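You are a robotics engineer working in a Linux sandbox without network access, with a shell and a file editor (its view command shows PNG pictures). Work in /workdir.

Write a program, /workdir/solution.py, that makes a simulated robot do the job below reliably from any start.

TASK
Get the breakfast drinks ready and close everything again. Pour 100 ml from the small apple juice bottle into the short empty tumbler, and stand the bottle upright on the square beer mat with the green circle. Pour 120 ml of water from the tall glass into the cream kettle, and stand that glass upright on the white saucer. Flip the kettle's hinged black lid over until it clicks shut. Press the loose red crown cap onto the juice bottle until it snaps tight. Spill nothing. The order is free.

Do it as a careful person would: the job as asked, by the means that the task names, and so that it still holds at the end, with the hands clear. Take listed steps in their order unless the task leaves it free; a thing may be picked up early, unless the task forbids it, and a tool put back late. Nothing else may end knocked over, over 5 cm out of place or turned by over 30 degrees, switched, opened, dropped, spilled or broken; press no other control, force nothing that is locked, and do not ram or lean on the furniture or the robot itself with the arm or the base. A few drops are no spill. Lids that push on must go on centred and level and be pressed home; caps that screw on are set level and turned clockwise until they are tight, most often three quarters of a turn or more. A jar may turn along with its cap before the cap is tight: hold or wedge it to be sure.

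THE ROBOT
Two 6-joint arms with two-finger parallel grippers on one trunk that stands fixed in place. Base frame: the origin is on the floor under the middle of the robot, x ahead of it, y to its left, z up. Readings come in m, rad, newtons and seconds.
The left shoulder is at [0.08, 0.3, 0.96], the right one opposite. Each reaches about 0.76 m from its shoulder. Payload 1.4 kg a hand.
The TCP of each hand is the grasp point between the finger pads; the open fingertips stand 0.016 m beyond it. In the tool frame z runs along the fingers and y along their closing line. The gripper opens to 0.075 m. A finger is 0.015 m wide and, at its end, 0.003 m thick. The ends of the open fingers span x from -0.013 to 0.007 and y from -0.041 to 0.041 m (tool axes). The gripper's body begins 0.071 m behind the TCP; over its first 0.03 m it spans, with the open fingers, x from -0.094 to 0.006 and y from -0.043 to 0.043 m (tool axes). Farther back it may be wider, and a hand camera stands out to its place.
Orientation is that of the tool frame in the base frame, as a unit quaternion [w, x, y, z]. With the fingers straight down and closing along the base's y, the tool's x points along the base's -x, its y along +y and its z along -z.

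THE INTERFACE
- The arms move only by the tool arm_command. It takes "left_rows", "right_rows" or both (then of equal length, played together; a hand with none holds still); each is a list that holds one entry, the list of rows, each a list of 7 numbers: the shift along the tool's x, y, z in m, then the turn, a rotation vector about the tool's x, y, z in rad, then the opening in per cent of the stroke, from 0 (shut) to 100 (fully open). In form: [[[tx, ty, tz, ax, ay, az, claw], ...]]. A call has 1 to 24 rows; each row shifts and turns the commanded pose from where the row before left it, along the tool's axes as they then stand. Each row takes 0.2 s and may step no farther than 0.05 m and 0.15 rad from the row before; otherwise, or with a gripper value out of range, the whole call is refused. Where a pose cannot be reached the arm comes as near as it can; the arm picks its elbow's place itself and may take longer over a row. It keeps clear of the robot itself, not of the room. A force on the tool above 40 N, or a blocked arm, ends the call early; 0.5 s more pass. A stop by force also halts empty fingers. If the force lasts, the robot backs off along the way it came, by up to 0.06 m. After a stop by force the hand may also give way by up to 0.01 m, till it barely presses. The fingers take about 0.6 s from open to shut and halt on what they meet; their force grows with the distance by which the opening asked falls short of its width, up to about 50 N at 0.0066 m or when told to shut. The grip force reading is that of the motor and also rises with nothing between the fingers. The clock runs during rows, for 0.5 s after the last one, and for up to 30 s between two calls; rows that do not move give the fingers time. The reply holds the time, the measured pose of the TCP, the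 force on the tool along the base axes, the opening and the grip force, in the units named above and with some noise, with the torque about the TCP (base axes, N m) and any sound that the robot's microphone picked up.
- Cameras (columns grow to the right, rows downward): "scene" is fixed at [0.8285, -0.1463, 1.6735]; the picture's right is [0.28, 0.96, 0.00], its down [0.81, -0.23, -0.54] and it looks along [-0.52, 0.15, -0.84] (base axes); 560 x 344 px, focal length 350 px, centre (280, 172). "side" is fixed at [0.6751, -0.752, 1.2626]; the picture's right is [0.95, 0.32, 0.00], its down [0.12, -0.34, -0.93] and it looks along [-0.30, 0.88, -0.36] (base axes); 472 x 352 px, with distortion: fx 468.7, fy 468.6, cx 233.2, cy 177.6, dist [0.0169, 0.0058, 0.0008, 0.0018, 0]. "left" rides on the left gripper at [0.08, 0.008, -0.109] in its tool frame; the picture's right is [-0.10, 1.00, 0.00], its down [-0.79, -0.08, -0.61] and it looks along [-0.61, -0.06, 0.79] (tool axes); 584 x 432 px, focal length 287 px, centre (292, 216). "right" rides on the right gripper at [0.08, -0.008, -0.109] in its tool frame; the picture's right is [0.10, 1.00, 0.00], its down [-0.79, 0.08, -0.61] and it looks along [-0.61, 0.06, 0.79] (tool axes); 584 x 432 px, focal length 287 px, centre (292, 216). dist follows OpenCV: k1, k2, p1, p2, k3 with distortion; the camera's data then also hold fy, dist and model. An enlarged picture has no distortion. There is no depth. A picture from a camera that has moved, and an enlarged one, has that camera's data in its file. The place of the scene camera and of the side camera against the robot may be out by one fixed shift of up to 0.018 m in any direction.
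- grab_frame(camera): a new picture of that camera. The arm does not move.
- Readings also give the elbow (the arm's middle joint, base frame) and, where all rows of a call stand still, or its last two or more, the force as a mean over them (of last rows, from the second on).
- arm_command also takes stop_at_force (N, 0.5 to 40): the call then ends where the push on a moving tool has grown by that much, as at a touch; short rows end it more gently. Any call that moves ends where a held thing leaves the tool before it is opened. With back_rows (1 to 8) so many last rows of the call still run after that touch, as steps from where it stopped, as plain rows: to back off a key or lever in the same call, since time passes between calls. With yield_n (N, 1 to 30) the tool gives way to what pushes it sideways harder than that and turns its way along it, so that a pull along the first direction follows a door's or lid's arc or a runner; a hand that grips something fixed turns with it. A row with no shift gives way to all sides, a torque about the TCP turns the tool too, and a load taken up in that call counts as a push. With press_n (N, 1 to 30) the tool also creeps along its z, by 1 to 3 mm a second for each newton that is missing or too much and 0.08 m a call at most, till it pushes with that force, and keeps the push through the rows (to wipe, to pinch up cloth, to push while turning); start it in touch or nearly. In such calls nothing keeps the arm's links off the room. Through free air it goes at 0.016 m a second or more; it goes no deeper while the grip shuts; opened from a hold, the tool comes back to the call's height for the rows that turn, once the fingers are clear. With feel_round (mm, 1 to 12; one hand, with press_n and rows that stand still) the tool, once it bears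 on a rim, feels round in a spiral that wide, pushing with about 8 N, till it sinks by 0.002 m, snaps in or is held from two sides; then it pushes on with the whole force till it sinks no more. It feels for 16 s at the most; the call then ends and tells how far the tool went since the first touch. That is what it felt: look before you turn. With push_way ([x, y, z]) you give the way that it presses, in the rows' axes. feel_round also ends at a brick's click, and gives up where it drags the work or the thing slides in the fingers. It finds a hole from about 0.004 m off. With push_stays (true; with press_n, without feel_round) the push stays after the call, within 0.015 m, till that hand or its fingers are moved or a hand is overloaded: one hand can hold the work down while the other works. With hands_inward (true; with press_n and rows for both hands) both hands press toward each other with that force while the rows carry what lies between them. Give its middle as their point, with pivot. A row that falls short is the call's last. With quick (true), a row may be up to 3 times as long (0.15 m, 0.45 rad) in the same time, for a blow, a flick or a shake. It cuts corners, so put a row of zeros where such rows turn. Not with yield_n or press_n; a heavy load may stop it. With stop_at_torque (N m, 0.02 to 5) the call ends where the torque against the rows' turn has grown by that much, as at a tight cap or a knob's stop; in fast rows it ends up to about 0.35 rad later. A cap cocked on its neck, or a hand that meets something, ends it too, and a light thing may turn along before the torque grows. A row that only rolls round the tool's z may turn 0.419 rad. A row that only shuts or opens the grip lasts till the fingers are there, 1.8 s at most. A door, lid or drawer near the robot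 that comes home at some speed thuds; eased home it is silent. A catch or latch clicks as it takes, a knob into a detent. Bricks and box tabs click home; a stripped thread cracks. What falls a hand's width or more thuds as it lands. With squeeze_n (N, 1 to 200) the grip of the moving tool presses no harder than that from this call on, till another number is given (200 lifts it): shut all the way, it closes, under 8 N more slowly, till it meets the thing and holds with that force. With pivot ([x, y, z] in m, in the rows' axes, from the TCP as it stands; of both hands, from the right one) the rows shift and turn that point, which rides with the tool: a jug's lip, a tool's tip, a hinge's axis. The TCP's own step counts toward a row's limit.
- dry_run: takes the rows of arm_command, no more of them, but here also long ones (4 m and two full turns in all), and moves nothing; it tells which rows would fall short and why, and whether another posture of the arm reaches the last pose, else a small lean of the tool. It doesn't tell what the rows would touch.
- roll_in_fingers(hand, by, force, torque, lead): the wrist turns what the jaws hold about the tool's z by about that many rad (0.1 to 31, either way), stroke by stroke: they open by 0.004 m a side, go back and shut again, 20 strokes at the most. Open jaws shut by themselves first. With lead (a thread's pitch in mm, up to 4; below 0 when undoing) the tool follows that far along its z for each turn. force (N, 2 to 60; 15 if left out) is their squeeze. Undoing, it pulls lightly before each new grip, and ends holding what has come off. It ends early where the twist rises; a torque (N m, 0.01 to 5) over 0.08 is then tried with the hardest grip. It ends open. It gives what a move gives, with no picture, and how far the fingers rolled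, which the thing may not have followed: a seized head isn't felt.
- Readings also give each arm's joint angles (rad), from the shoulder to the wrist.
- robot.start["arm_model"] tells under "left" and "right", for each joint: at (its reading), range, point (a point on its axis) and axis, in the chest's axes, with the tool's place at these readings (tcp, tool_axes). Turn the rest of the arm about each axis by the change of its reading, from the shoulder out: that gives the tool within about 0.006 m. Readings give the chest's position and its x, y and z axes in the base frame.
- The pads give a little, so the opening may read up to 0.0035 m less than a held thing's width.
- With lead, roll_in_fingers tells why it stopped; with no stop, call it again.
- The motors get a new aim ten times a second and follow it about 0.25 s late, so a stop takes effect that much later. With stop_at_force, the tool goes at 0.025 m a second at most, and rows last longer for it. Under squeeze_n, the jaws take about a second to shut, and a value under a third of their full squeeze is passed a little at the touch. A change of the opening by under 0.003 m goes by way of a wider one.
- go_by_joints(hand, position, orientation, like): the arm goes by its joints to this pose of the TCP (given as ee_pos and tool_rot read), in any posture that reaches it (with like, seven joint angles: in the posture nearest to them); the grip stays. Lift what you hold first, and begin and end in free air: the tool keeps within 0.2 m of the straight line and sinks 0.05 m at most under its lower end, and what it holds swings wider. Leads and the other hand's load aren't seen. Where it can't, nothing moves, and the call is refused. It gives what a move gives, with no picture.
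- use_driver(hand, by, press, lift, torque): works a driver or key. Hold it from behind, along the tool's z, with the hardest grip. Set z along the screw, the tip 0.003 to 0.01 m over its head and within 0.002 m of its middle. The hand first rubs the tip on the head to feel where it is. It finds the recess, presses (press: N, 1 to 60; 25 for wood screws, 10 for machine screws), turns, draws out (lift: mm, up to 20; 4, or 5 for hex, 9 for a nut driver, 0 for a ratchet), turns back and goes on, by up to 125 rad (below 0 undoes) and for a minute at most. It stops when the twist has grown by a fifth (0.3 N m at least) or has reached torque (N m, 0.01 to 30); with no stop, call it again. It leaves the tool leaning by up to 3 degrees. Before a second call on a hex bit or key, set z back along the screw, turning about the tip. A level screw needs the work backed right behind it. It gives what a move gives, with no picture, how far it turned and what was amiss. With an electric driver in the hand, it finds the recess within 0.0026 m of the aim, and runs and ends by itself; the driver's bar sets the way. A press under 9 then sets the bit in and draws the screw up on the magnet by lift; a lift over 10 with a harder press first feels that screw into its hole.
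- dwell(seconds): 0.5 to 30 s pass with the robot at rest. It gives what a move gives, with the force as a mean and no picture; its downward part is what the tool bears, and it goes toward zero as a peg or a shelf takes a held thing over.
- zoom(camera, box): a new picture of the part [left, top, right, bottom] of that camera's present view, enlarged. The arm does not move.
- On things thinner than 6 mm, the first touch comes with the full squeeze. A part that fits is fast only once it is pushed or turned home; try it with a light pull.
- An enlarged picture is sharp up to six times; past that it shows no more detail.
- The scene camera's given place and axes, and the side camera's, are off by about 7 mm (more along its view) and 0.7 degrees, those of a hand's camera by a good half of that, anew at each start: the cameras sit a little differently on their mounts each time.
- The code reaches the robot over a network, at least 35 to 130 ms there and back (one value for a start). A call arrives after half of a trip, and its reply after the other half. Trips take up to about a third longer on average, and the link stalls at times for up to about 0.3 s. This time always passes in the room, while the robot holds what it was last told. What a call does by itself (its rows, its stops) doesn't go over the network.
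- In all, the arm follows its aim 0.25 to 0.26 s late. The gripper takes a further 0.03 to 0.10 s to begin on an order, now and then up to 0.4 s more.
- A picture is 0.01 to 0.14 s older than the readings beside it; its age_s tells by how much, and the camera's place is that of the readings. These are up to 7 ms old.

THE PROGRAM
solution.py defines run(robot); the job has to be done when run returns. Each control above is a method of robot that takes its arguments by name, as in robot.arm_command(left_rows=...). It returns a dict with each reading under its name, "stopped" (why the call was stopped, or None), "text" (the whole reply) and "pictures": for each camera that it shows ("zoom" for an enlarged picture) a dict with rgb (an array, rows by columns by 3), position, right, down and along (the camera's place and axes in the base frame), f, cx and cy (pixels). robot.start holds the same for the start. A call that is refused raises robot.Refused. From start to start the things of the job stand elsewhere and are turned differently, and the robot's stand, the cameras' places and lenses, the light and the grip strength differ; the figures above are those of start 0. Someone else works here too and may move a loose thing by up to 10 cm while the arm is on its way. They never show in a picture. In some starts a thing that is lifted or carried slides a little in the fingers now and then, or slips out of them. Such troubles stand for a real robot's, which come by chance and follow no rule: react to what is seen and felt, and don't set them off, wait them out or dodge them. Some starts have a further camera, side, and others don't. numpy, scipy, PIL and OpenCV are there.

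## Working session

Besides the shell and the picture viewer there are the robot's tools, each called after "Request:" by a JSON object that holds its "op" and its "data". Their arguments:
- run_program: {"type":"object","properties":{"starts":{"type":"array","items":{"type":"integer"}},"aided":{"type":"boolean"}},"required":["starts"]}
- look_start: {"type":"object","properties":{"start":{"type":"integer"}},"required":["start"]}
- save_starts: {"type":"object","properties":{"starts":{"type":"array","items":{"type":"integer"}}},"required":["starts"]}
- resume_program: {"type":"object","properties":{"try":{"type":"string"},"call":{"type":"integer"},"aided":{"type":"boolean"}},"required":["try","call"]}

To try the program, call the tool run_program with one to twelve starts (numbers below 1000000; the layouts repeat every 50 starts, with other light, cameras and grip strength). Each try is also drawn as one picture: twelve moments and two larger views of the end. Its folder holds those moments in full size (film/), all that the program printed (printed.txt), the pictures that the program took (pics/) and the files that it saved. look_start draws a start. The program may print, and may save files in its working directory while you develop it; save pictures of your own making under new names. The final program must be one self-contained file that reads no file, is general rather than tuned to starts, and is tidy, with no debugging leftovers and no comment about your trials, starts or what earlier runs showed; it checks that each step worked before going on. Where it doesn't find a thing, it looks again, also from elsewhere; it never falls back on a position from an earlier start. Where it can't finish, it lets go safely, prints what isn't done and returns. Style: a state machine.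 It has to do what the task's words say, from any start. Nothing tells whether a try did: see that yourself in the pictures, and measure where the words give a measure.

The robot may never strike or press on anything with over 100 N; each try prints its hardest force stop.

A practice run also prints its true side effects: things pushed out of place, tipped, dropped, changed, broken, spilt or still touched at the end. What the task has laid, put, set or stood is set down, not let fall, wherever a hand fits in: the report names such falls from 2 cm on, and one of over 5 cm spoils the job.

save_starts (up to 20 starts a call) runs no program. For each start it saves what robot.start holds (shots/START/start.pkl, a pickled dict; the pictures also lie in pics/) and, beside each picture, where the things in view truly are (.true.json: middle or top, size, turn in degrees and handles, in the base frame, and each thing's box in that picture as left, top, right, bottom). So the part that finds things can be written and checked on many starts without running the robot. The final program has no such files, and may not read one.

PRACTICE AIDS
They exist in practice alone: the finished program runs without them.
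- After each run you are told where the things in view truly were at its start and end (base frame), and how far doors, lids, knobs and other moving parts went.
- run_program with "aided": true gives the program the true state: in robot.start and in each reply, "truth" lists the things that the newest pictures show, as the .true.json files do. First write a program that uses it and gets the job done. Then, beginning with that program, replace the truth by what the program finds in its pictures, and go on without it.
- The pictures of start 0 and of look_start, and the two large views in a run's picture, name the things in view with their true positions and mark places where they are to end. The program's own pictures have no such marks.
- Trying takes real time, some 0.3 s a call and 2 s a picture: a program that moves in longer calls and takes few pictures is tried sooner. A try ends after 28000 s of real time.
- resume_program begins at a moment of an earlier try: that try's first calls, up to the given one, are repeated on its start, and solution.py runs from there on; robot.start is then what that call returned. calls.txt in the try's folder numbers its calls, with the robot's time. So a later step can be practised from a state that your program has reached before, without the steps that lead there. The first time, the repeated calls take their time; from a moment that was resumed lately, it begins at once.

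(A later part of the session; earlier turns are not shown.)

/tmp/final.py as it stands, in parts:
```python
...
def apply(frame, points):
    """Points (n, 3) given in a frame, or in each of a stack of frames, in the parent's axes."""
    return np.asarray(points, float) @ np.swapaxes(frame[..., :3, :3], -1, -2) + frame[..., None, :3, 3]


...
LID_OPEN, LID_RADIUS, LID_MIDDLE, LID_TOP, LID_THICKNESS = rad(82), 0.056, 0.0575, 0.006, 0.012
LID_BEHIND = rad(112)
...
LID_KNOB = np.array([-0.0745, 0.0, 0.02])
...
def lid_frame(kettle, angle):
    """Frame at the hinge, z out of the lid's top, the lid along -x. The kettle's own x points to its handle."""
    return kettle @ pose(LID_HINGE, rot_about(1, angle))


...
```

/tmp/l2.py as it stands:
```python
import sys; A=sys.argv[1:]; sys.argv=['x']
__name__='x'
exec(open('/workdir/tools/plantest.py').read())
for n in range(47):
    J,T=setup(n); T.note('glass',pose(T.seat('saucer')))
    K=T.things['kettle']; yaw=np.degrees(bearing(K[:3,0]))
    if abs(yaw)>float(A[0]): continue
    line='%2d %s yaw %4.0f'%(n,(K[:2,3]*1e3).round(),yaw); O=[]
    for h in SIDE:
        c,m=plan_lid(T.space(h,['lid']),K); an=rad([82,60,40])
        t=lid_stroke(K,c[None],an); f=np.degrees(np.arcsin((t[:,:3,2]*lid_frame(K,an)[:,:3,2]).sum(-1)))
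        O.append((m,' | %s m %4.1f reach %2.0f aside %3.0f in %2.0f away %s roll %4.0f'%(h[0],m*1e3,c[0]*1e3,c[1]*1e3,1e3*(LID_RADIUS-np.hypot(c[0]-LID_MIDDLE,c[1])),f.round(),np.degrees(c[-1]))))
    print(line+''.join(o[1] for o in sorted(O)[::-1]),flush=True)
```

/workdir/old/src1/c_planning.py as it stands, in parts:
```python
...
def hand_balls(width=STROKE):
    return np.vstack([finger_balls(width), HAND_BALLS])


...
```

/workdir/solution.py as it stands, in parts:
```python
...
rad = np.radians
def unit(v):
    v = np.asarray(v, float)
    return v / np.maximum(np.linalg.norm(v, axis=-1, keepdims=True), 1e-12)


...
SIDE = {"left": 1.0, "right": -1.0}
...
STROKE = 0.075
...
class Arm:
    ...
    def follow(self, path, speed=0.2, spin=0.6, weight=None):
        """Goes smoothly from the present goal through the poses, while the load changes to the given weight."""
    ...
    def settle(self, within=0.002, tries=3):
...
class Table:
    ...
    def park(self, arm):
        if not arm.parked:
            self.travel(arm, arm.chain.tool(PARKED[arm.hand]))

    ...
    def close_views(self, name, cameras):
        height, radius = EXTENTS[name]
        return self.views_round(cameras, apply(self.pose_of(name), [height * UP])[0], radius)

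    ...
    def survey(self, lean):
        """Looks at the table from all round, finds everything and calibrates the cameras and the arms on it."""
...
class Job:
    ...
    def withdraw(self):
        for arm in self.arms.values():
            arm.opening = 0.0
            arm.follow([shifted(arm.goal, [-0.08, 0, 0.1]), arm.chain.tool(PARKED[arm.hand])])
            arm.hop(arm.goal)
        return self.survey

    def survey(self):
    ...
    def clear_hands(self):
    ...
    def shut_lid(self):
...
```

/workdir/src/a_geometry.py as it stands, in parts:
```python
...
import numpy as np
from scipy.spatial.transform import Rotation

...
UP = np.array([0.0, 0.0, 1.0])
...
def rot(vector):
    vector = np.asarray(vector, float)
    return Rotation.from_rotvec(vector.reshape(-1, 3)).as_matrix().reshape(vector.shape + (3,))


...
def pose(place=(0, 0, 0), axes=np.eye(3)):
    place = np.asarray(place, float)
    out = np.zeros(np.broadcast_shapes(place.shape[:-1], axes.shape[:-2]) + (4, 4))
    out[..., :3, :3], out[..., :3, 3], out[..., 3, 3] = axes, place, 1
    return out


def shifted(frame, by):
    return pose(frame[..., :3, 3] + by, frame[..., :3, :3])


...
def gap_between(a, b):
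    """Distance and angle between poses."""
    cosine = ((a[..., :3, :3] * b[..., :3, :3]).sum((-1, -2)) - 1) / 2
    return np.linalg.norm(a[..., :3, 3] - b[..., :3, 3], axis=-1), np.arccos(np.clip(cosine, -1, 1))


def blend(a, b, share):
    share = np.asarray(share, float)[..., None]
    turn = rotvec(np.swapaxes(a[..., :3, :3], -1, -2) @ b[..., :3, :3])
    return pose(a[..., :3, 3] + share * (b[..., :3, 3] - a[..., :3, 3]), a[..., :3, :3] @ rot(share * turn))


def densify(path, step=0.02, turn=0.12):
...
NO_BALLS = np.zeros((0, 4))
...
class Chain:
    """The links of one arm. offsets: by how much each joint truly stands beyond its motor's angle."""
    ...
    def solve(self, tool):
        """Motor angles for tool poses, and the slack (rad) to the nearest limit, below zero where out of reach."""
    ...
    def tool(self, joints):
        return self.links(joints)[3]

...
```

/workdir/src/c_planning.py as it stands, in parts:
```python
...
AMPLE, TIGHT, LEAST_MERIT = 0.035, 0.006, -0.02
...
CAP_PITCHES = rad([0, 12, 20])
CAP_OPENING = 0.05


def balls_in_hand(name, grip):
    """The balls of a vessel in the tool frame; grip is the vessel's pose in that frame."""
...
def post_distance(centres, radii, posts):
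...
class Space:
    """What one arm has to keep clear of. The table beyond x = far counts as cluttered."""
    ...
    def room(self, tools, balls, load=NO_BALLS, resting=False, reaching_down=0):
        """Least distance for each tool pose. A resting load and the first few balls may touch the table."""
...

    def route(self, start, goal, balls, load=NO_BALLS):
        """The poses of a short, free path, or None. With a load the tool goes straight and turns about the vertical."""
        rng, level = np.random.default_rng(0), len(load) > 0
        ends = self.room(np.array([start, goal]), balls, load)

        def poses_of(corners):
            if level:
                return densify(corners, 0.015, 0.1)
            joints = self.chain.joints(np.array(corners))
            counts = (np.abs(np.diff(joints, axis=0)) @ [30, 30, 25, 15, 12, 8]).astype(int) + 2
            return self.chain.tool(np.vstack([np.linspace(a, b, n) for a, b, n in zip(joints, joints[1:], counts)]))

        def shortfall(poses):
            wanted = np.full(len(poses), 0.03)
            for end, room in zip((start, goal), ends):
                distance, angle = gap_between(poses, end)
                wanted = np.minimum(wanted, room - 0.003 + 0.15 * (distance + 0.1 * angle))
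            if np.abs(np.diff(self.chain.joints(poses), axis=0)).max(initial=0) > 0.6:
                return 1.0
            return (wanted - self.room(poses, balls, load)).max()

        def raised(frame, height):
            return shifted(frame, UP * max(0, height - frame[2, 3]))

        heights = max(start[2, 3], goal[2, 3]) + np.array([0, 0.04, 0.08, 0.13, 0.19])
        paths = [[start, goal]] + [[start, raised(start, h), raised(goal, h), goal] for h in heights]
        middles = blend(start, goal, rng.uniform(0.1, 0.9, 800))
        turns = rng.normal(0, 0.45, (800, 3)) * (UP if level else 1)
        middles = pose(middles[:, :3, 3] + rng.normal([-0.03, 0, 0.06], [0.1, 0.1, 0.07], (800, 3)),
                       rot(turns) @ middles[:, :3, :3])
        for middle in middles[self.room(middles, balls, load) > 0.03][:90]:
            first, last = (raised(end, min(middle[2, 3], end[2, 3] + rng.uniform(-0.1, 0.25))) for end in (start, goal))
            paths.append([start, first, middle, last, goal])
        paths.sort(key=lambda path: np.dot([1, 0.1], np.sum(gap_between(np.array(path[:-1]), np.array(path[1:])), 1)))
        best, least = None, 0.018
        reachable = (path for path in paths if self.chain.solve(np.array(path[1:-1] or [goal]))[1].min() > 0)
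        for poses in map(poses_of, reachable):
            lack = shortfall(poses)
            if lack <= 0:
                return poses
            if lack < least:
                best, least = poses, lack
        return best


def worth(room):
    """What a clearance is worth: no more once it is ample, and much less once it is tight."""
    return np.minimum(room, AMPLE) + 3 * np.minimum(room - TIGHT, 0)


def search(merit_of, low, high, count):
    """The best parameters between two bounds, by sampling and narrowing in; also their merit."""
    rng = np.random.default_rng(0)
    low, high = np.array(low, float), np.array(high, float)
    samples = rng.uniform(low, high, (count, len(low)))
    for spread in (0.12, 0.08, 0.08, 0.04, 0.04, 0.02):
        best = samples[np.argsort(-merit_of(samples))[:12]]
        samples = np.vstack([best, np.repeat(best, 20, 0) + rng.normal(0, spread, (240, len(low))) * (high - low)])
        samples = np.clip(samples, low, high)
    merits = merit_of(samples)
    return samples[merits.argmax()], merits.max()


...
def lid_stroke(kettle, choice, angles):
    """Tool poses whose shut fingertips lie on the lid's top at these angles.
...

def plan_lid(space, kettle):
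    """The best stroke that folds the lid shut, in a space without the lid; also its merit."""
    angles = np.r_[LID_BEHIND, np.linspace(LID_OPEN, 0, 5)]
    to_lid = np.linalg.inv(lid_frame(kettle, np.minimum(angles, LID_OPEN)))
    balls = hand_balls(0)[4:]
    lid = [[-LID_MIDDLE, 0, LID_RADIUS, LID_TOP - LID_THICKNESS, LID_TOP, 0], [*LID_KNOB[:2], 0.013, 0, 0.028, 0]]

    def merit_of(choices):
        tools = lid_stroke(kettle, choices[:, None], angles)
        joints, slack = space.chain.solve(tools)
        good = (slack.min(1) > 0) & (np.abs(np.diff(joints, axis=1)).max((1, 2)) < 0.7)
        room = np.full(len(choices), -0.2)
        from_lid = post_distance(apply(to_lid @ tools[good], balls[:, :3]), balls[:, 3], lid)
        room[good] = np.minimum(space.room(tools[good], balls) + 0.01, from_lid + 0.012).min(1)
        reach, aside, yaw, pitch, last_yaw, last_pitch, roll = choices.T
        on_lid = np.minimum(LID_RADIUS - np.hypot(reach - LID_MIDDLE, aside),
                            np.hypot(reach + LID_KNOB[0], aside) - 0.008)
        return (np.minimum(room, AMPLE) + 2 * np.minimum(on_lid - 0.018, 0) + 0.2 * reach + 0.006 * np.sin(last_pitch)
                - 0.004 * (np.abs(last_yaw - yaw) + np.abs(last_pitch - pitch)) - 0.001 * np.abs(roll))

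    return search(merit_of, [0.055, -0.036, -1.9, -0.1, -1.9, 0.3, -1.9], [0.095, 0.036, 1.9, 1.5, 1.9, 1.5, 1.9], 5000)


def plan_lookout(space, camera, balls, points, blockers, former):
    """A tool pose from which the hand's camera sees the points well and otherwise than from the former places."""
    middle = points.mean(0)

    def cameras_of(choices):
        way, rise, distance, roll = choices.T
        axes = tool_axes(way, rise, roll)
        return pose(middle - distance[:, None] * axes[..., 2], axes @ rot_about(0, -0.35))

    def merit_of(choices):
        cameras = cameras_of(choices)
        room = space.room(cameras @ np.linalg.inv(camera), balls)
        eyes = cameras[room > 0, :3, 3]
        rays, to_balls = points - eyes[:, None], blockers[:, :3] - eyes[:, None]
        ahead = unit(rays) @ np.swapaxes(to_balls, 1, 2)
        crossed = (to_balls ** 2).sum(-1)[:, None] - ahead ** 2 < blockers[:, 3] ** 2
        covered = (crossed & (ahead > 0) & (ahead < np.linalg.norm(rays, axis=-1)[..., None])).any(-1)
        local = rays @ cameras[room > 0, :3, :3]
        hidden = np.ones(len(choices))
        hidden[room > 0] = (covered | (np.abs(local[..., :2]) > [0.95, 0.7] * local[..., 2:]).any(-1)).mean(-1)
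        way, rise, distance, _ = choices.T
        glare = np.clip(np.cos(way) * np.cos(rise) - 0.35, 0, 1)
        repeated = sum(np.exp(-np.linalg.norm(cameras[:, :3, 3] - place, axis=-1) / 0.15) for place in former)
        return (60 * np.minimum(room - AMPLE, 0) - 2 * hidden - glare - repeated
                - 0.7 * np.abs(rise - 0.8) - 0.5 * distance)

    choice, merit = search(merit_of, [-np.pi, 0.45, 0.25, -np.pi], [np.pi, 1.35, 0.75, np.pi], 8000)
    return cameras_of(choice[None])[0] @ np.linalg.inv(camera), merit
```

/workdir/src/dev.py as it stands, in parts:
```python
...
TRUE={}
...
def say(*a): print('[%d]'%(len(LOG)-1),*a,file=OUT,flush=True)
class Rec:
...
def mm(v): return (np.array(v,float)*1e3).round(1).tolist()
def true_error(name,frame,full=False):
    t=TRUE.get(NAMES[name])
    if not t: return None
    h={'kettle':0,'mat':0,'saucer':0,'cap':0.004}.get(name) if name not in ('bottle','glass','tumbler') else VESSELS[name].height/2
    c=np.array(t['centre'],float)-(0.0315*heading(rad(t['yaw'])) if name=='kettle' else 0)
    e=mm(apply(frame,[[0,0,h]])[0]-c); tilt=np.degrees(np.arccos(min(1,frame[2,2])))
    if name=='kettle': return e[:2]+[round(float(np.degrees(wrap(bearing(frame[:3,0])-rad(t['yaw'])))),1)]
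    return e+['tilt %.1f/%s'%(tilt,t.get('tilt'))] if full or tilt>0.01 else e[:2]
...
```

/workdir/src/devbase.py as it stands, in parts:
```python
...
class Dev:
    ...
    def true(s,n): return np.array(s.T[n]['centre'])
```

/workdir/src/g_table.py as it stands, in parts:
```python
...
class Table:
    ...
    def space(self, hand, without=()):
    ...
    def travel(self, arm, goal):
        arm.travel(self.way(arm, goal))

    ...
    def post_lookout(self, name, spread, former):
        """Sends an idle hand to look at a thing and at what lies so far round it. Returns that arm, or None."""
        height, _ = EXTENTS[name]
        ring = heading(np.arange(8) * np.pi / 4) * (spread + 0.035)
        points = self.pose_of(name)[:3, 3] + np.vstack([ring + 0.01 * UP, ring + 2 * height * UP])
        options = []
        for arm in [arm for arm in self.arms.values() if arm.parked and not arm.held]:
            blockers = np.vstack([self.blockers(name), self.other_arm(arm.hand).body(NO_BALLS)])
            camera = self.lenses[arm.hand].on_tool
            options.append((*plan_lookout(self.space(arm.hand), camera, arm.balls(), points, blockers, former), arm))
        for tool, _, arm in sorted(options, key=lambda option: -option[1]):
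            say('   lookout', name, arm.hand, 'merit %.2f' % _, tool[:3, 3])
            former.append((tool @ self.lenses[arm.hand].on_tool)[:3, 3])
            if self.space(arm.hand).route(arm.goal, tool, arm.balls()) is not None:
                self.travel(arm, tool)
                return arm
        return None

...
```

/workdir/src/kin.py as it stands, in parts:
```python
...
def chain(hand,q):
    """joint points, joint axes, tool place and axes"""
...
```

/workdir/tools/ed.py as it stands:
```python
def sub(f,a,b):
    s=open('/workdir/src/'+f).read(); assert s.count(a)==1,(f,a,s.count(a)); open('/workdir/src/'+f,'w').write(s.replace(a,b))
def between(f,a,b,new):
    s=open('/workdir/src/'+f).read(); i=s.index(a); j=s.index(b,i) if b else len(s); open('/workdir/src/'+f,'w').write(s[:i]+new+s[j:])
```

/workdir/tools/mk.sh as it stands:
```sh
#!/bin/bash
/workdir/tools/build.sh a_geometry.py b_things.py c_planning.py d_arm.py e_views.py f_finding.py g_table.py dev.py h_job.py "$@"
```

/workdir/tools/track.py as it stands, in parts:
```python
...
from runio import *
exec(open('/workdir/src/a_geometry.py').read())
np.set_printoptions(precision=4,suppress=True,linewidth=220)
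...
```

```bash
cd /workdir; cp -r src old/src_067; cat > /tmp/e1.py <<'E'
exec(open('tools/ed.py').read())
s=open('src/c_planning.py').read()
a=s.index('    def route(self, start'); b=s.index('def worth(room)')
new='''    def route(self, start, goal, balls, load=NO_BALLS):
        """The poses of a short, free path, or None."""
        trip, best, least = Trip(self, start, goal, balls, load), None, MOST_LACK
        for ways, enough in ((trip.plain_ways, MOST_LACK / 3), (trip.winding_ways, 0)):
            for poses in map(trip.poses_of, ways()):
                lack = trip.shortfall(poses)
                if lack < least:
                    best, least = poses, lack
                if lack <= 0:
                    break
            if least <= enough:
                break
        return best


class Trip:
    """The ways, as lists of corners, between two poses. With a load the tool goes straight and only yaws."""

    def __init__(self, space, start, goal, balls, load):
        self.chain, self.ends, self.level = space.chain, np.array([start, goal]), len(load) > 0
        self.room = partial(space.room, balls=balls, load=load)
        self.end_rooms = self.room(self.ends)

    def poses_of(self, corners):
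        if self.level:
            return densify(corners, 0.015, 0.1)
        joints = self.chain.joints(np.array(corners))
        counts = (np.abs(np.diff(joints, axis=0)) @ [30, 30, 25, 15, 12, 8]).astype(int) + 2
        return self.chain.tool(np.vstack([np.linspace(a, b, n) for a, b, n in zip(joints, joints[1:], counts)]))

    def lack(self, poses):
        """How much room each pose lacks; near a tight end less is asked."""
        wanted = (self.end_rooms - 0.003 + 0.15 * span(poses[:, None], self.ends)).min(-1)
        return np.minimum(wanted, 0.03) - self.room(poses)

    def shortfall(self, poses):
        leaping = np.abs(np.diff(self.chain.joints(poses), axis=0)).max(initial=0) > 0.6
        return 1.0 if leaping else self.lack(poses).max()

    def scattered(self, shares, spreads):
        """Free poses round the straight way."""
        middles, size = blend(*self.ends, shares), (len(shares), 3)
        turns = spreads[:, None] * RANDOM.normal(0, 0.45, size) * (UP if self.level else 1)
        shifts = spreads[:, None] * RANDOM.normal([-0.03, 0, 0.06], [0.1, 0.1, 0.07], size)
        middles = pose(middles[:, :3, 3] + shifts, rot(turns) @ middles[:, :3, :3])
        return middles[self.lack(middles) < 0]

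    def plain_ways(self):
        """Ways that rise, cross over by one corner at most, and sink; the shortest first."""
        def raised(frame, height):
            return shifted(frame, UP * max(0, height - frame[2, 3]))

        start, goal = self.ends
        heights = max(start[2, 3], goal[2, 3]) + np.array([0, 0.04, 0.08, 0.13, 0.19])
        ways = [[start, goal]] + [[start, raised(start, h), raised(goal, h), goal] for h in heights]
        for middle in self.scattered(RANDOM.uniform(0.1, 0.9, 800), np.ones(800))[:90]:
            first, last = (raised(end, min(middle[2, 3], end[2, 3] + RANDOM.uniform(-0.1, 0.25))) for end in self.ends)
            ways.append([start, first, middle, last, goal])
        ways.sort(key=lambda way: span(np.array(way[:-1]), np.array(way[1:])).sum())
        return (way for way in ways if self.chain.solve(np.array(way[1:-1] or [goal]))[1].min() > 0)

    def winding_ways(self):
        """The cheapest way through a net of free poses, if any. A leg is checked only once a way would use it."""
        middles = self.scattered(np.clip(RANDOM.uniform(-0.2, 1.2, 6000), 0, 1), RANDOM.uniform(0.2, 1.5, 6000))
        corners, checked = np.concatenate([self.ends, middles[:600]]), set()
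        lengths = span(corners[:, None], corners)
        near = lengths < np.sort(lengths)[:, [min(25, len(corners) - 1)]]
        costs = csr_matrix((0.02 + lengths + 3 * lengths ** 2) * (near | near.T))
        while len(checked) < MOST_LEGS:
            onward, way = dijkstra(costs, indices=1, return_predecessors=True)[1], [0]
            while onward[way[-1]] >= 0:
                way.append(onward[way[-1]])
            legs = set(zip(way, way[1:])) - checked
            if not legs:
                return [corners[way]] if len(way) > 1 else []
            for here, there in legs:
                costs[there, here] += 50 * max(self.shortfall(self.poses_of(corners[[here, there]])), 0)
            checked |= legs
        return []


'''
s=s[:a]+new+s[b:]
s=s.replace('''CAP_OPENING = 0.05
''','''CAP_OPENING = 0.05
MOST_LACK, MOST_LEGS = 0.018, 2000
RANDOM = np.random.default_rng(0)
''')
s=s.replace('''    rng = np.random.default_rng(0)
    low, high = np.array(low''','''    low, high = np.array(low''').replace('rng.uniform(low','RANDOM.uniform(low').replace('rng.normal(0, spread','RANDOM.normal(0, spread')
open('src/c_planning.py','w').write(s)
sub('a_geometry.py','from scipy.spatial.transform','from scipy.sparse import csr_matrix\nfrom scipy.sparse.csgraph import dijkstra\nfrom scipy.spatial.transform')
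sub('a_geometry.py','def blend(a, b, share):','''def stride(a, b):
    """One measure of how far poses are apart."""
    distance, angle = gap_between(a, b)
    return distance + 0.1 * angle


def blend(a, b, share):''')
s=open('src/c_planning.py').read().replace('span(','stride(');open('src/c_planning.py','w').write(s)
sub('g_table.py','''            if self.space(arm.hand).route(arm.goal, tool, arm.balls()) is not None:
                self.travel(arm, tool)
''','''            path = self.space(arm.hand).route(arm.goal, tool, arm.balls())
            if path is not None:
                arm.travel(path)
''')
E
python3 /tmp/e1.py; grep -n "rng" src/[a-h]_*.py; cat > /tmp/r1.py <<'E'
import sys; A=sys.argv[1:]
exec(open('/workdir/tools/lib.py').read())
W=Trip.winding_ways; used=[]
def w(s):
    t=time.time(); r=W(s); used.append((len(r[0]) if r else 0,round(s.shortfall(s.poses_of(r[0]))*1e3,1) if r else None,round(time.time()-t,1))); return r
Trip.winding_ways=w
for f in A:
    for i,(n,seed,h,base,off,posts,far,a,b,balls,load) in enumerate(pickle.load(open('/tmp/cases_%s.pkl'%f,'rb'))):
        c=Chain(h,off); c.base=base; sp=Space(c,posts,far); used.clear(); t=time.time(); p=sp.route(a,b,balls,load)
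        if used: print(n,seed,i%13,h,'load' if len(load) else 'free',used,'NONE' if p is None else 'lack %.1f room %.0f len %.2f/%.2f top %.2f'%(1e3*Trip(sp,a,b,balls,load).shortfall(p),1e3*sp.room(p,balls,load).min(),stride(p[1:],p[:-1]).sum(),stride(a,b),p[:,2,3].max()),'%.1fs'%(time.time()-t),flush=True)
E
OMP_NUM_THREADS=1 python3 /tmp/r1.py a b; cat /tmp/pc.txt
```

```text
src/c_planning.py:19:RANDOM = np.random.default_rng(0)
39 0 8 right load [(9, np.float64(-0.0), 0.4)] lack -0.0 room 30 len 0.65/0.51 top 1.20 0.6s
39 2 8 right load [(9, np.float64(-0.1), 0.3)] lack -0.1 room 30 len 0.65/0.45 top 1.21 0.6s
39 3 8 right load [(9, np.float64(-3.5), 0.3)] lack -3.5 room 34 len 0.63/0.46 top 1.17 0.5s
39 4 8 right load [(10, np.float64(-0.3), 0.3)] lack -0.3 room 30 len 0.66/0.50 top 1.20 0.5s
39 5 8 right load [(10, np.float64(-1.2), 0.3)] lack -1.2 room 31 len 0.67/0.48 top 1.21 0.5s
39 6 8 right load [(9, np.float64(-2.8), 0.3)] lack -2.8 room 33 len 0.62/0.45 top 1.19 0.5s
39 7 8 right load [(10, np.float64(-0.0), 0.3)] lack -0.0 room 30 len 0.70/0.48 top 1.20 0.5s
 0/1 | gr p10 34 22 26 g143 [35 63 43 34] | lr 48 [28 50] | br p21 25 33 25 g 56 [39 31 31 28] | cl p 0 32 26 [40 29 33]  25s
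 1/1 | gl p10 33 28 35 g 71 [37 41 41 35] | ll 37 [23 56] | bl p21 25 33 23 g 50 [26 37 37 33] | cl p12 35 35 [33 39 34]  tumbler[59. 17.] 14s
 2/1 | bl p21 25 35 22 g 51 [49 50 60 31] | cl p12 30 35 [31 38 34] | gr p10 34 32 34 g 62 [38 45 38 42] | ll 44 [28 48]  13s
 3/1 | gr p15 30 22 27 g150 [39 58 49 42] | lr 48 [28 50] | bl p21 25 34 23 g 49 [43 26 26 25] | cl p12 35 35 [40 38 34]  glass[-10.  51.] 28s
 4/1 | gl p10 33 27 35 g 52 [39 17 17 36] | lr 48 [27 51] | bl p21 25 32 25 g 51 [49 35 35 28] | cl p12 35 35 [40 38 34]  15s
 5/1 | gr p15 28 22 28 g143 [43 33 38 37] | lr 48 [27 50] | bl p21 25 33 25 g 53 [47 32 40 35] | cl p20 35 35 [40 38 33]  bottle[-70. -33.] 20s
 6/1 | bl p21 25 33 24 g 52 [44 33 56 48] | cl p12 26 35 [28 28 34] | gr p10 31 24 32 g130 [33 33 33 48] | lr 47 [25 61]  17s
 7/1 | gr p10 34 21 32 g148 [36 34 34 38] | lr 48 [27 51] | bl p21 25 28 23 g 53 [46 54 54 38] | cl p 0 31 20 [31 26 26]  saucer[-10.  60.] 22s
 8/1 | bl p21 25 34 24 g 51 [48 31 31 44] | cl p12 32 35 [34 30 34] | gr p10 33 33 32 g 57 [47 37 38 37] | ll 46 [28 53]  15s
 9/1 | gr p15 27 28 29 g 83 [36 29 42 30] | lr 30 [-1 53] | bl p21 25 33 25 g 56 [48 27 27 25] | cl p12 35 35 [40 36 34]  glass[17. 41.] 14s
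10/1 | gr p10 32 28 31 g 80 [48 67 43 37] | lr 33 [4 57] | br p21 25 27 25 g 56 [31 46 46 50] | cl p12 35 35 [40 38 34]  12s
11/1 | gr p10 32 28 33 g 75 [43 66 51 45] | lr 36 [15 58] | bl p21 25 34 23 g 51 [48 40 47 30] | cl p12 35 35 [30 33 34]  cap[29. 38.] 16s
12/1 | bl p21 25 35 19 g 53 [44 33 42 39] | cl p12 35 35 [40 31 34] | gr p10 34 28 29 g 77 [39 47 51 37] | lr 33 [8 56]  16s
13/1 | gl p10 33 31 34 g 57 [37 41 42 45] | lr 35 [13 49] | bl p21 25 33 19 g 49 [47 34 50 39] | cl p 0 35 34 [37 31 34]  cap[-41.  49.] 12s
14/1 | gl p10 32 28 35 g 60 [36 30 51 34] | ll 38 [15 47] | br p21 25 32 25 g 53 [50 27 27 50] | cl p12 35 35 [40 32 34]  13s
15/1 | bl p21 25 33 23 g 52 [46 24 24 34] | cl p 0 35 26 [30 31 34] | gr p10 34 29 31 g 56 [32 67 37 36] | lr 32 [3 59]  glass[13. 56.] 15s
16/1 | bl p21 25 34 22 g 51 [46 31 54 30] | cl p12 28 35 [38 33 34] | gr p10 30 22 30 g142 [33 41 34 33] | lr 48 [26 46]  24s
17/1 | gl p10 34 30 35 g 58 [33 38 36 36] | lr 35 [6 58] | bl p21 25 32 22 g 53 [47 50 43 32] | cl p12 35 35 [40 31 34]  bottle[ 48. -15.] 12s
18/1 | gr p10 34 17 29 g151 [49 28 28 37] | lr 45 [28 51] | bl p21 25 33 24 g 50 [48 45 62 31] | cl p12 35 30 [40 33 34]  17s
19/1 | gl p15 30 29 30 g 56 [32 47 51 36] | lr 37 [19 57] | bl p21 25 33 18 g 51 [37 27 27 39] | cl p 0 35 26 [40 30 34]  tumbler[-7. 43.] 14s
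20/1 | bl p21 24 34 22 g 50 [53 31 38 25] | cl p 0 30 27 [38 30 34] | gr p10 33 20 33 g148 [49 23 23 42] | lr 48 [27 56]  23s
21/1 | gr p10 15 31 31 g 57 [37 15 51 41] | lr 33 [6 52] | bl p21 25 34 23 g 53 [46 44 54 33] | cl p12 35 35 [40 39 34]  mat[-47.  61.] 21s
22/1 | gl p10 34 31 35 g 56 [38 37 40 36] | lr 33 [3 61] | bl p21 25 33 22 g 49 [46 39 39 31] | cl p12 35 35 [31 38 34]  14s
23/1 | gr p10 33 21 21 g150 [42 37 37 37] | lr 48 [27 52] | br p21  9 34 25 g 51 [10 30 56 50] | cl p12 35 35 [40 30 34]  tumbler[ 17. -44.] 31s
```

```bash
cd /workdir; cat > /tmp/e2.py <<'E'
exec(open('tools/ed.py').read())
sub('c_planning.py','''        for ways, enough in ((trip.plain_ways, MOST_LACK / 3), (trip.winding_ways, 0)):
            for poses in map(trip.poses_of, ways()):
                lack = trip.shortfall(poses)
                if lack < least:
                    best, least = poses, lack
                if lack <= 0:
                    break
            if least <= enough:
                break
''','''        for ways in (trip.plain_ways, trip.winding_ways):
            for poses in map(trip.poses_of, ways()):
                lack = trip.shortfall(poses)
                if lack <= 0:
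                    return poses
                if lack < least:
                    best, least = poses, lack
''')
s=open('src/c_planning.py').read()
a=s.index('def plan_lid('); b=s.index('def plan_lookout')
open('src/oldlid.py','w').write('\n\n'+s[a:b].replace('def plan_lid(','def old_plan_lid('))
new='''def plan_lid(space, kettle):
    """The best stroke that folds the lid shut, in a space without the lid; also its merit.

    Fingers that have to hook round the lid could ride over its edge, so they reach farther in and push with their side.
    """
    angles = np.r_[LID_BEHIND, np.linspace(LID_OPEN, 0, 5)]
    to_lid = np.linalg.inv(lid_frame(kettle, np.minimum(angles, LID_OPEN)))
    balls, allowances = hand_balls(0)[4:], np.array([0.012, 0.032, 0.027, 0.02, 0.012, 0.012])
    lid = [[-LID_MIDDLE, 0, LID_RADIUS, LID_TOP - LID_THICKNESS, LID_TOP, 0], [*LID_KNOB[:2], 0.013, 0, 0.028, 0]]

    def merit_of(choices):
        tools = lid_stroke(kettle, choices[:, None], angles)
        joints, slack = space.chain.solve(tools)
        good = (slack.min(1) > 0) & (np.abs(np.diff(joints, axis=1)).max((1, 2)) < 0.7)
        room = np.full(len(choices), -0.2)
        from_lid = post_distance(apply(to_lid @ tools[good], balls[:, :3]), balls[:, 3], lid)
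        room[good] = np.minimum(space.room(tools[good], balls) + 0.01, from_lid + allowances).min(1)
        reach, aside, yaw, pitch, last_yaw, last_pitch, roll = choices.T
        hooking = np.maximum((to_lid[1] @ tools[:, 1])[:, 2, 2] + 0.4, 0)
        on_lid = np.minimum(LID_RADIUS - np.hypot(reach - LID_MIDDLE, aside) - 0.003 - 0.012 * hooking,
                            np.hypot(reach + LID_KNOB[0], aside) - 0.008)
        return (np.minimum(room, AMPLE) + 2 * np.minimum(on_lid - 0.018, 0) + 0.2 * reach + 0.006 * np.sin(last_pitch)
                - 0.004 * (np.abs(last_yaw - yaw) + np.abs(last_pitch - pitch)) - 0.001 * np.abs(roll))

    return search(merit_of, [0.055, -0.036, -1.9, -0.1, -1.9, 0.3, -1.9], [0.095, 0.036, 1.9, 1.5, 1.9, 1.5, 1.9], 5000)


'''
open('src/c_planning.py','w').write(s[:a]+new+s[b:])
E
python3 /tmp/e2.py; sed -i "s/np.degrees(c\[-1\]))))/np.degrees(c[-1]))+' %s appr %.0f'%(np.degrees(c[2:6]).round(),1e3*T.space(h).room(lid_stroke(K,c,LID_BEHIND),hand_balls(0)))))/" /tmp/l2.py;  OMP_NUM_THREADS=1 python3 /tmp/l2.py 60; tail -22 /tmp/pc.txt
```

```text
 1 [ 524. -155.] yaw   23 | l m 41.7 reach 78 aside  26 in 23 away [-14. -19. -26.] roll   -2 [-80.   9. -80.  36.] appr 23 | r m 28.8 reach 68 aside  24 in 30 away [28.  9. -9.] roll  -68 [-23.  36. -38.  37.] appr 4
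 9 [ 641. -228.] yaw   -3 | r m 19.2 reach 68 aside -25 in 29 away [17. 17.  2.] roll  -64 [69.  4. 19. 50.] appr 1 | l m -179.5 reach 74 aside  27 in 24 away [ -9. -30. -50.] roll    0 [ -99.   85. -103.   86.] appr -1596
10 [ 579. -107.] yaw    1 | r m 30.9 reach 62 aside -26 in 30 away [18.  9. -7.] roll   63 [72.  3. 65. 49.] appr 10 | l m 27.8 reach 70 aside  26 in 27 away [  7.  -2. -12.] roll   56 [-82.   5. -93.  30.] appr 5
11 [ 569. -171.] yaw  -11 | r m 37.6 reach 71 aside -26 in 27 away [ 11.   0. -17.] roll   35 [66. 11. 59. 57.] appr 13 | l m 14.4 reach 66 aside  24 in 30 away [27. 22.  9.] roll  101 [-75.  -6. -68.  28.] appr -6
12 [ 600. -188.] yaw   -8 | r m 31.0 reach 77 aside -24 in 25 away [ 10.  -0. -17.] roll  -45 [70. 11. 64. 56.] appr 7 | l m -180.0 reach 77 aside  28 in 21 away [-23. -39. -52.] roll  -12 [109.  52. 109.  54.] appr -1771
13 [569. -86.] yaw   -8 | r m 39.1 reach 69 aside -26 in 28 away [  7.  -4. -19.] roll    5 [73. 11. 73. 51.] appr 11 | l m 26.7 reach 73 aside  24 in 27 away [12.  6. -8.] roll   50 [-86.  -1. -80.  45.] appr 5
14 [ 549. -116.] yaw   32 | l m 45.4 reach 76 aside  26 in 24 away [ -5. -16. -28.] roll  -29 [-60.  24. -61.  46.] appr 21 | r m 29.2 reach 58 aside  25 in 31 away [ 25.   9. -11.] roll  -79 [-29.  17. -30.  53.] appr 3
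15 [ 649. -169.] yaw  -17 | r m 33.0 reach 70 aside -25 in 28 away [13.  5. -8.] roll    6 [60.  2. 62. 37.] appr 7 | l m -179.2 reach 77 aside -26 in 24 away [-12. -34. -54.] roll  -24 [107.  83. 109.  83.] appr -1513
17 [ 562. -183.] yaw   -9 | r m 34.8 reach 77 aside -24 in 25 away [  7.  -5. -22.] roll  -39 [71. 18. 65. 59.] appr 11 | l m 17.5 reach 74 aside  23 in 28 away [26. 18.  2.] roll   90 [-73.   1. -64.  40.] appr -3
19 [ 532. -158.] yaw  -14 | r m 41.9 reach 65 aside -28 in 27 away [  3.  -8. -22.] roll   41 [71. 12. 73. 53.] appr 17 | l m 20.4 reach 76 aside  22 in 27 away [20. 12. -1.] roll   64 [-82.   7. -71.  38.] appr -1
21 [599. -91.] yaw   -4 | r m 32.4 reach 69 aside -25 in 29 away [15.  8. -4.] roll   32 [71. -0. 71. 35.] appr 9 | l m 19.5 reach 59 aside  27 in 29 away [17.  9. -6.] roll   85 [-74.  14. -51.  48.] appr -2
22 [ 576. -123.] yaw    1 | r m 30.0 reach 63 aside -25 in 30 away [21. 12. -3.] roll   40 [68.  9. 60. 40.] appr 4 | l m 26.4 reach 64 aside  25 in 30 away [20. 14.  2.] roll  -11 [-68.   1. -68.  26.] appr 1
24 [ 475. -155.] yaw   41 | l m 49.6 reach 68 aside  30 in 24 away [-24. -36. -45.] roll  -11 [-73.  35. -74.  48.] appr 25 | r m 42.4 reach 69 aside  26 in 28 away [  8.  -9. -27.] roll  -59 [-37.  24. -42.  63.] appr 18
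25 [ 564. -122.] yaw   -8 | r m 38.1 reach 73 aside -24 in 27 away [ 14.   1. -18.] roll   55 [65. 15. 60. 59.] appr 16 | l m 19.9 reach 62 aside  24 in 32 away [33. 24. 10.] roll  -38 [-65.   2. -66.  22.] appr -5
28 [ 586. -153.] yaw  -27 | r m 43.2 reach 75 aside -26 in 25 away [ -4. -15. -27.] roll    4 [65. 13. 74. 48.] appr 21 | l m  2.5 reach 55 aside  18 in 37 away [77. 53. 26.] roll   78 [-39.  -5. -41.  30.] appr -21
30 [ 571. -129.] yaw  -16 | r m 41.2 reach 70 aside -27 in 26 away [  3.  -6. -19.] roll   19 [69. 13. 64. 48.] appr 16 | l m 15.7 reach 63 aside  23 in 32 away [26. 18.  5.] roll   69 [-80.   2. -81.  24.] appr -10
33 [ 685. -113.] yaw  -57 | r m 44.0 reach 81 aside -26 in 21 away [-22. -24. -29.] roll   15 [54.  6. 47. 39.] appr 23 | l m -178.3 reach 82 aside  25 in 21 away [-25. -47. -67.] roll   -1 [106.  72. 103.  71.] appr -1726
37 [ 535. -121.] yaw   -2 | r m 38.0 reach 66 aside -24 in 30 away [ 19.   0. -18.] roll   65 [60. 31. 69. 51.] appr 10 | l m 32.4 reach 68 aside  27 in 26 away [  1.  -5. -15.] roll   38 [-91.   4. -92.  37.] appr 10
43 [ 463. -246.] yaw   -6 | r m 41.3 reach 70 aside -26 in 28 away [  9.  -9. -28.] roll   11 [65. 40. 63. 62.] appr 10 | l m 29.5 reach 66 aside  26 in 28 away [11.  4. -9.] roll   33 [-83.   9. -75.  40.] appr 4
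44 [ 524. -182.] yaw    1 | r m 33.6 reach 66 aside -24 in 30 away [ 13.   2. -13.] roll    8 [75. 14. 77. 42.] appr 5 | l m 31.5 reach 65 aside  27 in 28 away [12.  5. -5.] roll   -0 [-77.   2. -76.  32.] appr 7
12/1 | bl p21 25 35 19 g 53 [44 33 42 39] | cl p12 35 35 [40 31 34] | gr p10 34 28 29 g 77 [39 47 51 37] | lr 33 [8 56]  16s
13/1 | gl p10 33 31 34 g 57 [37 41 42 45] | lr 35 [13 49] | bl p21 25 33 19 g 49 [47 34 50 39] | cl p 0 35 34 [37 31 34]  cap[-41.  49.] 12s
14/1 | gl p10 32 28 35 g 60 [36 30 51 34] | ll 38 [15 47] | br p21 25 32 25 g 53 [50 27 27 50] | cl p12 35 35 [40 32 34]  13s
15/1 | bl p21 25 33 23 g 52 [46 24 24 34] | cl p 0 35 26 [30 31 34] | gr p10 34 29 31 g 56 [32 67 37 36] | lr 32 [3 59]  glass[13. 56.] 15s
16/1 | bl p21 25 34 22 g 51 [46 31 54 30] | cl p12 28 35 [38 33 34] | gr p10 30 22 30 g142 [33 41 34 33] | lr 48 [26 46]  24s
17/1 | gl p10 34 30 35 g 58 [33 38 36 36] | lr 35 [6 58] | bl p21 25 32 22 g 53 [47 50 43 32] | cl p12 35 35 [40 31 34]  bottle[ 48. -15.] 12s
18/1 | gr p10 34 17 29 g151 [49 28 28 37] | lr 45 [28 51] | bl p21 25 33 24 g 50 [48 45 62 31] | cl p12 35 30 [40 33 34]  17s
19/1 | gl p15 30 29 30 g 56 [32 47 51 36] | lr 37 [19 57] | bl p21 25 33 18 g 51 [37 27 27 39] | cl p 0 35 26 [40 30 34]  tumbler[-7. 43.] 14s
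20/1 | bl p21 24 34 22 g 50 [53 31 38 25] | cl p 0 30 27 [38 30 34] | gr p10 33 20 33 g148 [49 23 23 42] | lr 48 [27 56]  23s
21/1 | gr p10 15 31 31 g 57 [37 15 51 41] | lr 33 [6 52] | bl p21 25 34 23 g 53 [46 44 54 33] | cl p12 35 35 [40 39 34]  mat[-47.  61.] 21s
22/1 | gl p10 34 31 35 g 56 [38 37 40 36] | lr 33 [3 61] | bl p21 25 33 22 g 49 [46 39 39 31] | cl p12 35 35 [31 38 34]  14s
23/1 | gr p10 33 21 21 g150 [42 37 37 37] | lr 48 [27 52] | br p21  9 34 25 g 51 [10 30 56 50] | cl p12 35 35 [40 30 34]  tumbler[ 17. -44.] 31s
24/1 | gl p10 30 23 35 g128 [42 29 29 41] | ll 45 [23 50] | br p21 24 31 25 g 60 [31 24 24 50] | cl p 0 35 35 [40 33 34]  13s
25/1 | gr p10 34 30 31 g 60 [49 55 50 42] | lr 32 [0 59] | br p21 23 33 25 g 51 [50 37 68 42] | cl p 0 35 35 [40 30 34]  kettle[58.  2.] 13s
26/1 | bl p21 25 33 23 g 51 [32 54 54 30] | cl p 0 31 18 [37 27 29] | gr p25 23 18 21 g147 [27 52 40 40] | lr 49 [27 45]  16s
27/1 | bl p21 25 33 22 g 54 [36 40 41 30] | cl p 0 27 22 [34 26 30] | gr p10 31 24 25 g132 [37 37 30 35] | lr 48 [26 58]  glass[ 64. -48.] 15s
28/1 | bl p21 25 34 23 g 50 [41 30 30 39] | cl p12 35 35 [40 30 34] | gr p10 34 32 31 g 60 [34 57 44 42] | lr 37 [20 56]  14s
29/1 | bl p21 22 34 23 g 53 [46 46 39 30] | cl p 0 35 25 [31 33 34] | gr p20 21 21 19 g152 [42 30 33 36] | lr 48 [27 51]  mat[-6. 52.] 17s
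30/1 | gl p10 34 30 35 g 56 [31 33 51 35] | lr 36 [16 55] | bl p21 25 33 22 g 51 [40 29 29 26] | cl p12 35 35 [40 38 34]  12s
31/1 | bl p21 24 34 24 g 50 [41 27 27 44] | cl p12 35 35 [39 39 34] | gr p10 32 22 35 g149 [49 67 51 42] | lr 49 [26 51]  cap[-93.  14.] 27s
32/1 | gr p10 34 27 31 g 79 [49 33 30 43] | lr 47 [21 55] | bl p21 24 34 23 g 56 [44 34 55 30] | cl p12 25 35 [26 26 34]  17s
33/1 | bl p21 25 33 23 g 52 [41 66 54 30] | cl p 0 15 21 [17 17 33] | gr p10 34 30 31 g 57 [34 21 21 40] | lr 38 [16 50]  glass[-73.   9.] 11s
```

```bash
cd /workdir; python3 - <<'E'
import json
t=json.load(open('/workdir/shots/44/pics/000_scene.true.json'))
t=t if isinstance(t,list) else t.get('things',t)
print([x for x in t if 'lid' in x['name']])
E
cat > src/exp23.py <<'E'


def run(robot):
    robot = Rec(robot)
    J = Job(robot); T = J.table
    J.withdraw(); T.survey(0)
    K = T.things['kettle']
    for label, planner, offsets in (('old', old_plan_lid, (0, 0.008, 0.016)), ('new', plan_lid, (-0.008, 0, 0.008, 0.016, 0.024))):
        c, m, h = max([(*planner(T.space(h, ['lid']), K), h) for h in SIDE], key=lambda x: x[1])
        arm = J.arms[h]; arm.opening = 0.0
        say('PLAN', label, h, mm([m]), mm(c[:2]), np.degrees(c[2:]).round())
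        for off in offsets:
            d = c.copy(); d[:2] += off * unit(c[:2] - [LID_MIDDLE, 0])
            try:
                T.travel(arm, lid_stroke(K, d, LID_BEHIND)); arm.settle(0.003, 1)
                if off <= 0:
                    T.close_views('kettle', ['scene'])
                    say('  BEHIND', label, off, 'lid', TRUE['kettle lid']['centre'], 'kettle', true_error('kettle', K), 'tool err', mm(arm.tool[:3, 3] - arm.goal[:3, 3]))
                angle = LID_BEHIND
                for lower in ((rad(72), rad(30)) if off == 0 else (rad(30),)):
                    arm.follow(lid_stroke(K, d[None], np.linspace(angle, lower, 12)), speed=0.06); angle = lower
                    T.close_views('kettle', ['scene'])
                    say('  STROKE', label, off, 'at %.0f' % np.degrees(lower), 'lid z', TRUE['kettle lid']['centre'][2], 'kettle', true_error('kettle', K), 'tool err', mm(arm.tool[:3, 3] - arm.goal[:3, 3]))
                missed = TRUE['kettle lid']['centre'][2] > 0.995
                arm.follow(lid_stroke(K, d[None], np.linspace(angle, rad(60) if missed else LID_BEHIND, 8)), speed=0.1)
                if missed:
                    break
            except Trouble as t:
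                say('  TROUBLE', t); break
        T.park(arm)
        T.close_views('kettle', ['scene']); say('  AFTER', TRUE['kettle lid']['centre'], true_error('kettle', K))
    J.part = 'lid'
    try:
        J.shut_lid(); J.clear_hands(); say('SHUT')
    except Trouble as t:
        say('TROUBLE', t)
E
tools/mk.sh oldlid.py exp23.py; python3 -c "import ast;ast.parse(open('/workdir/solution.py').read())"
```

```text
[{'name': 'kettle lid', 'centre': [0.577, -0.18, 1.002], 'handles': [[0.598, -0.18, 1.022]], 'moves': 'turns', 'axis': [-0.01, 1.0, 0.0], 'pivot': [0.586, -0.18, 0.945], 'now': 81.8, 'shut_open': [0.0, 82.0], 'box': [266, 192, 309, 262]}]
```

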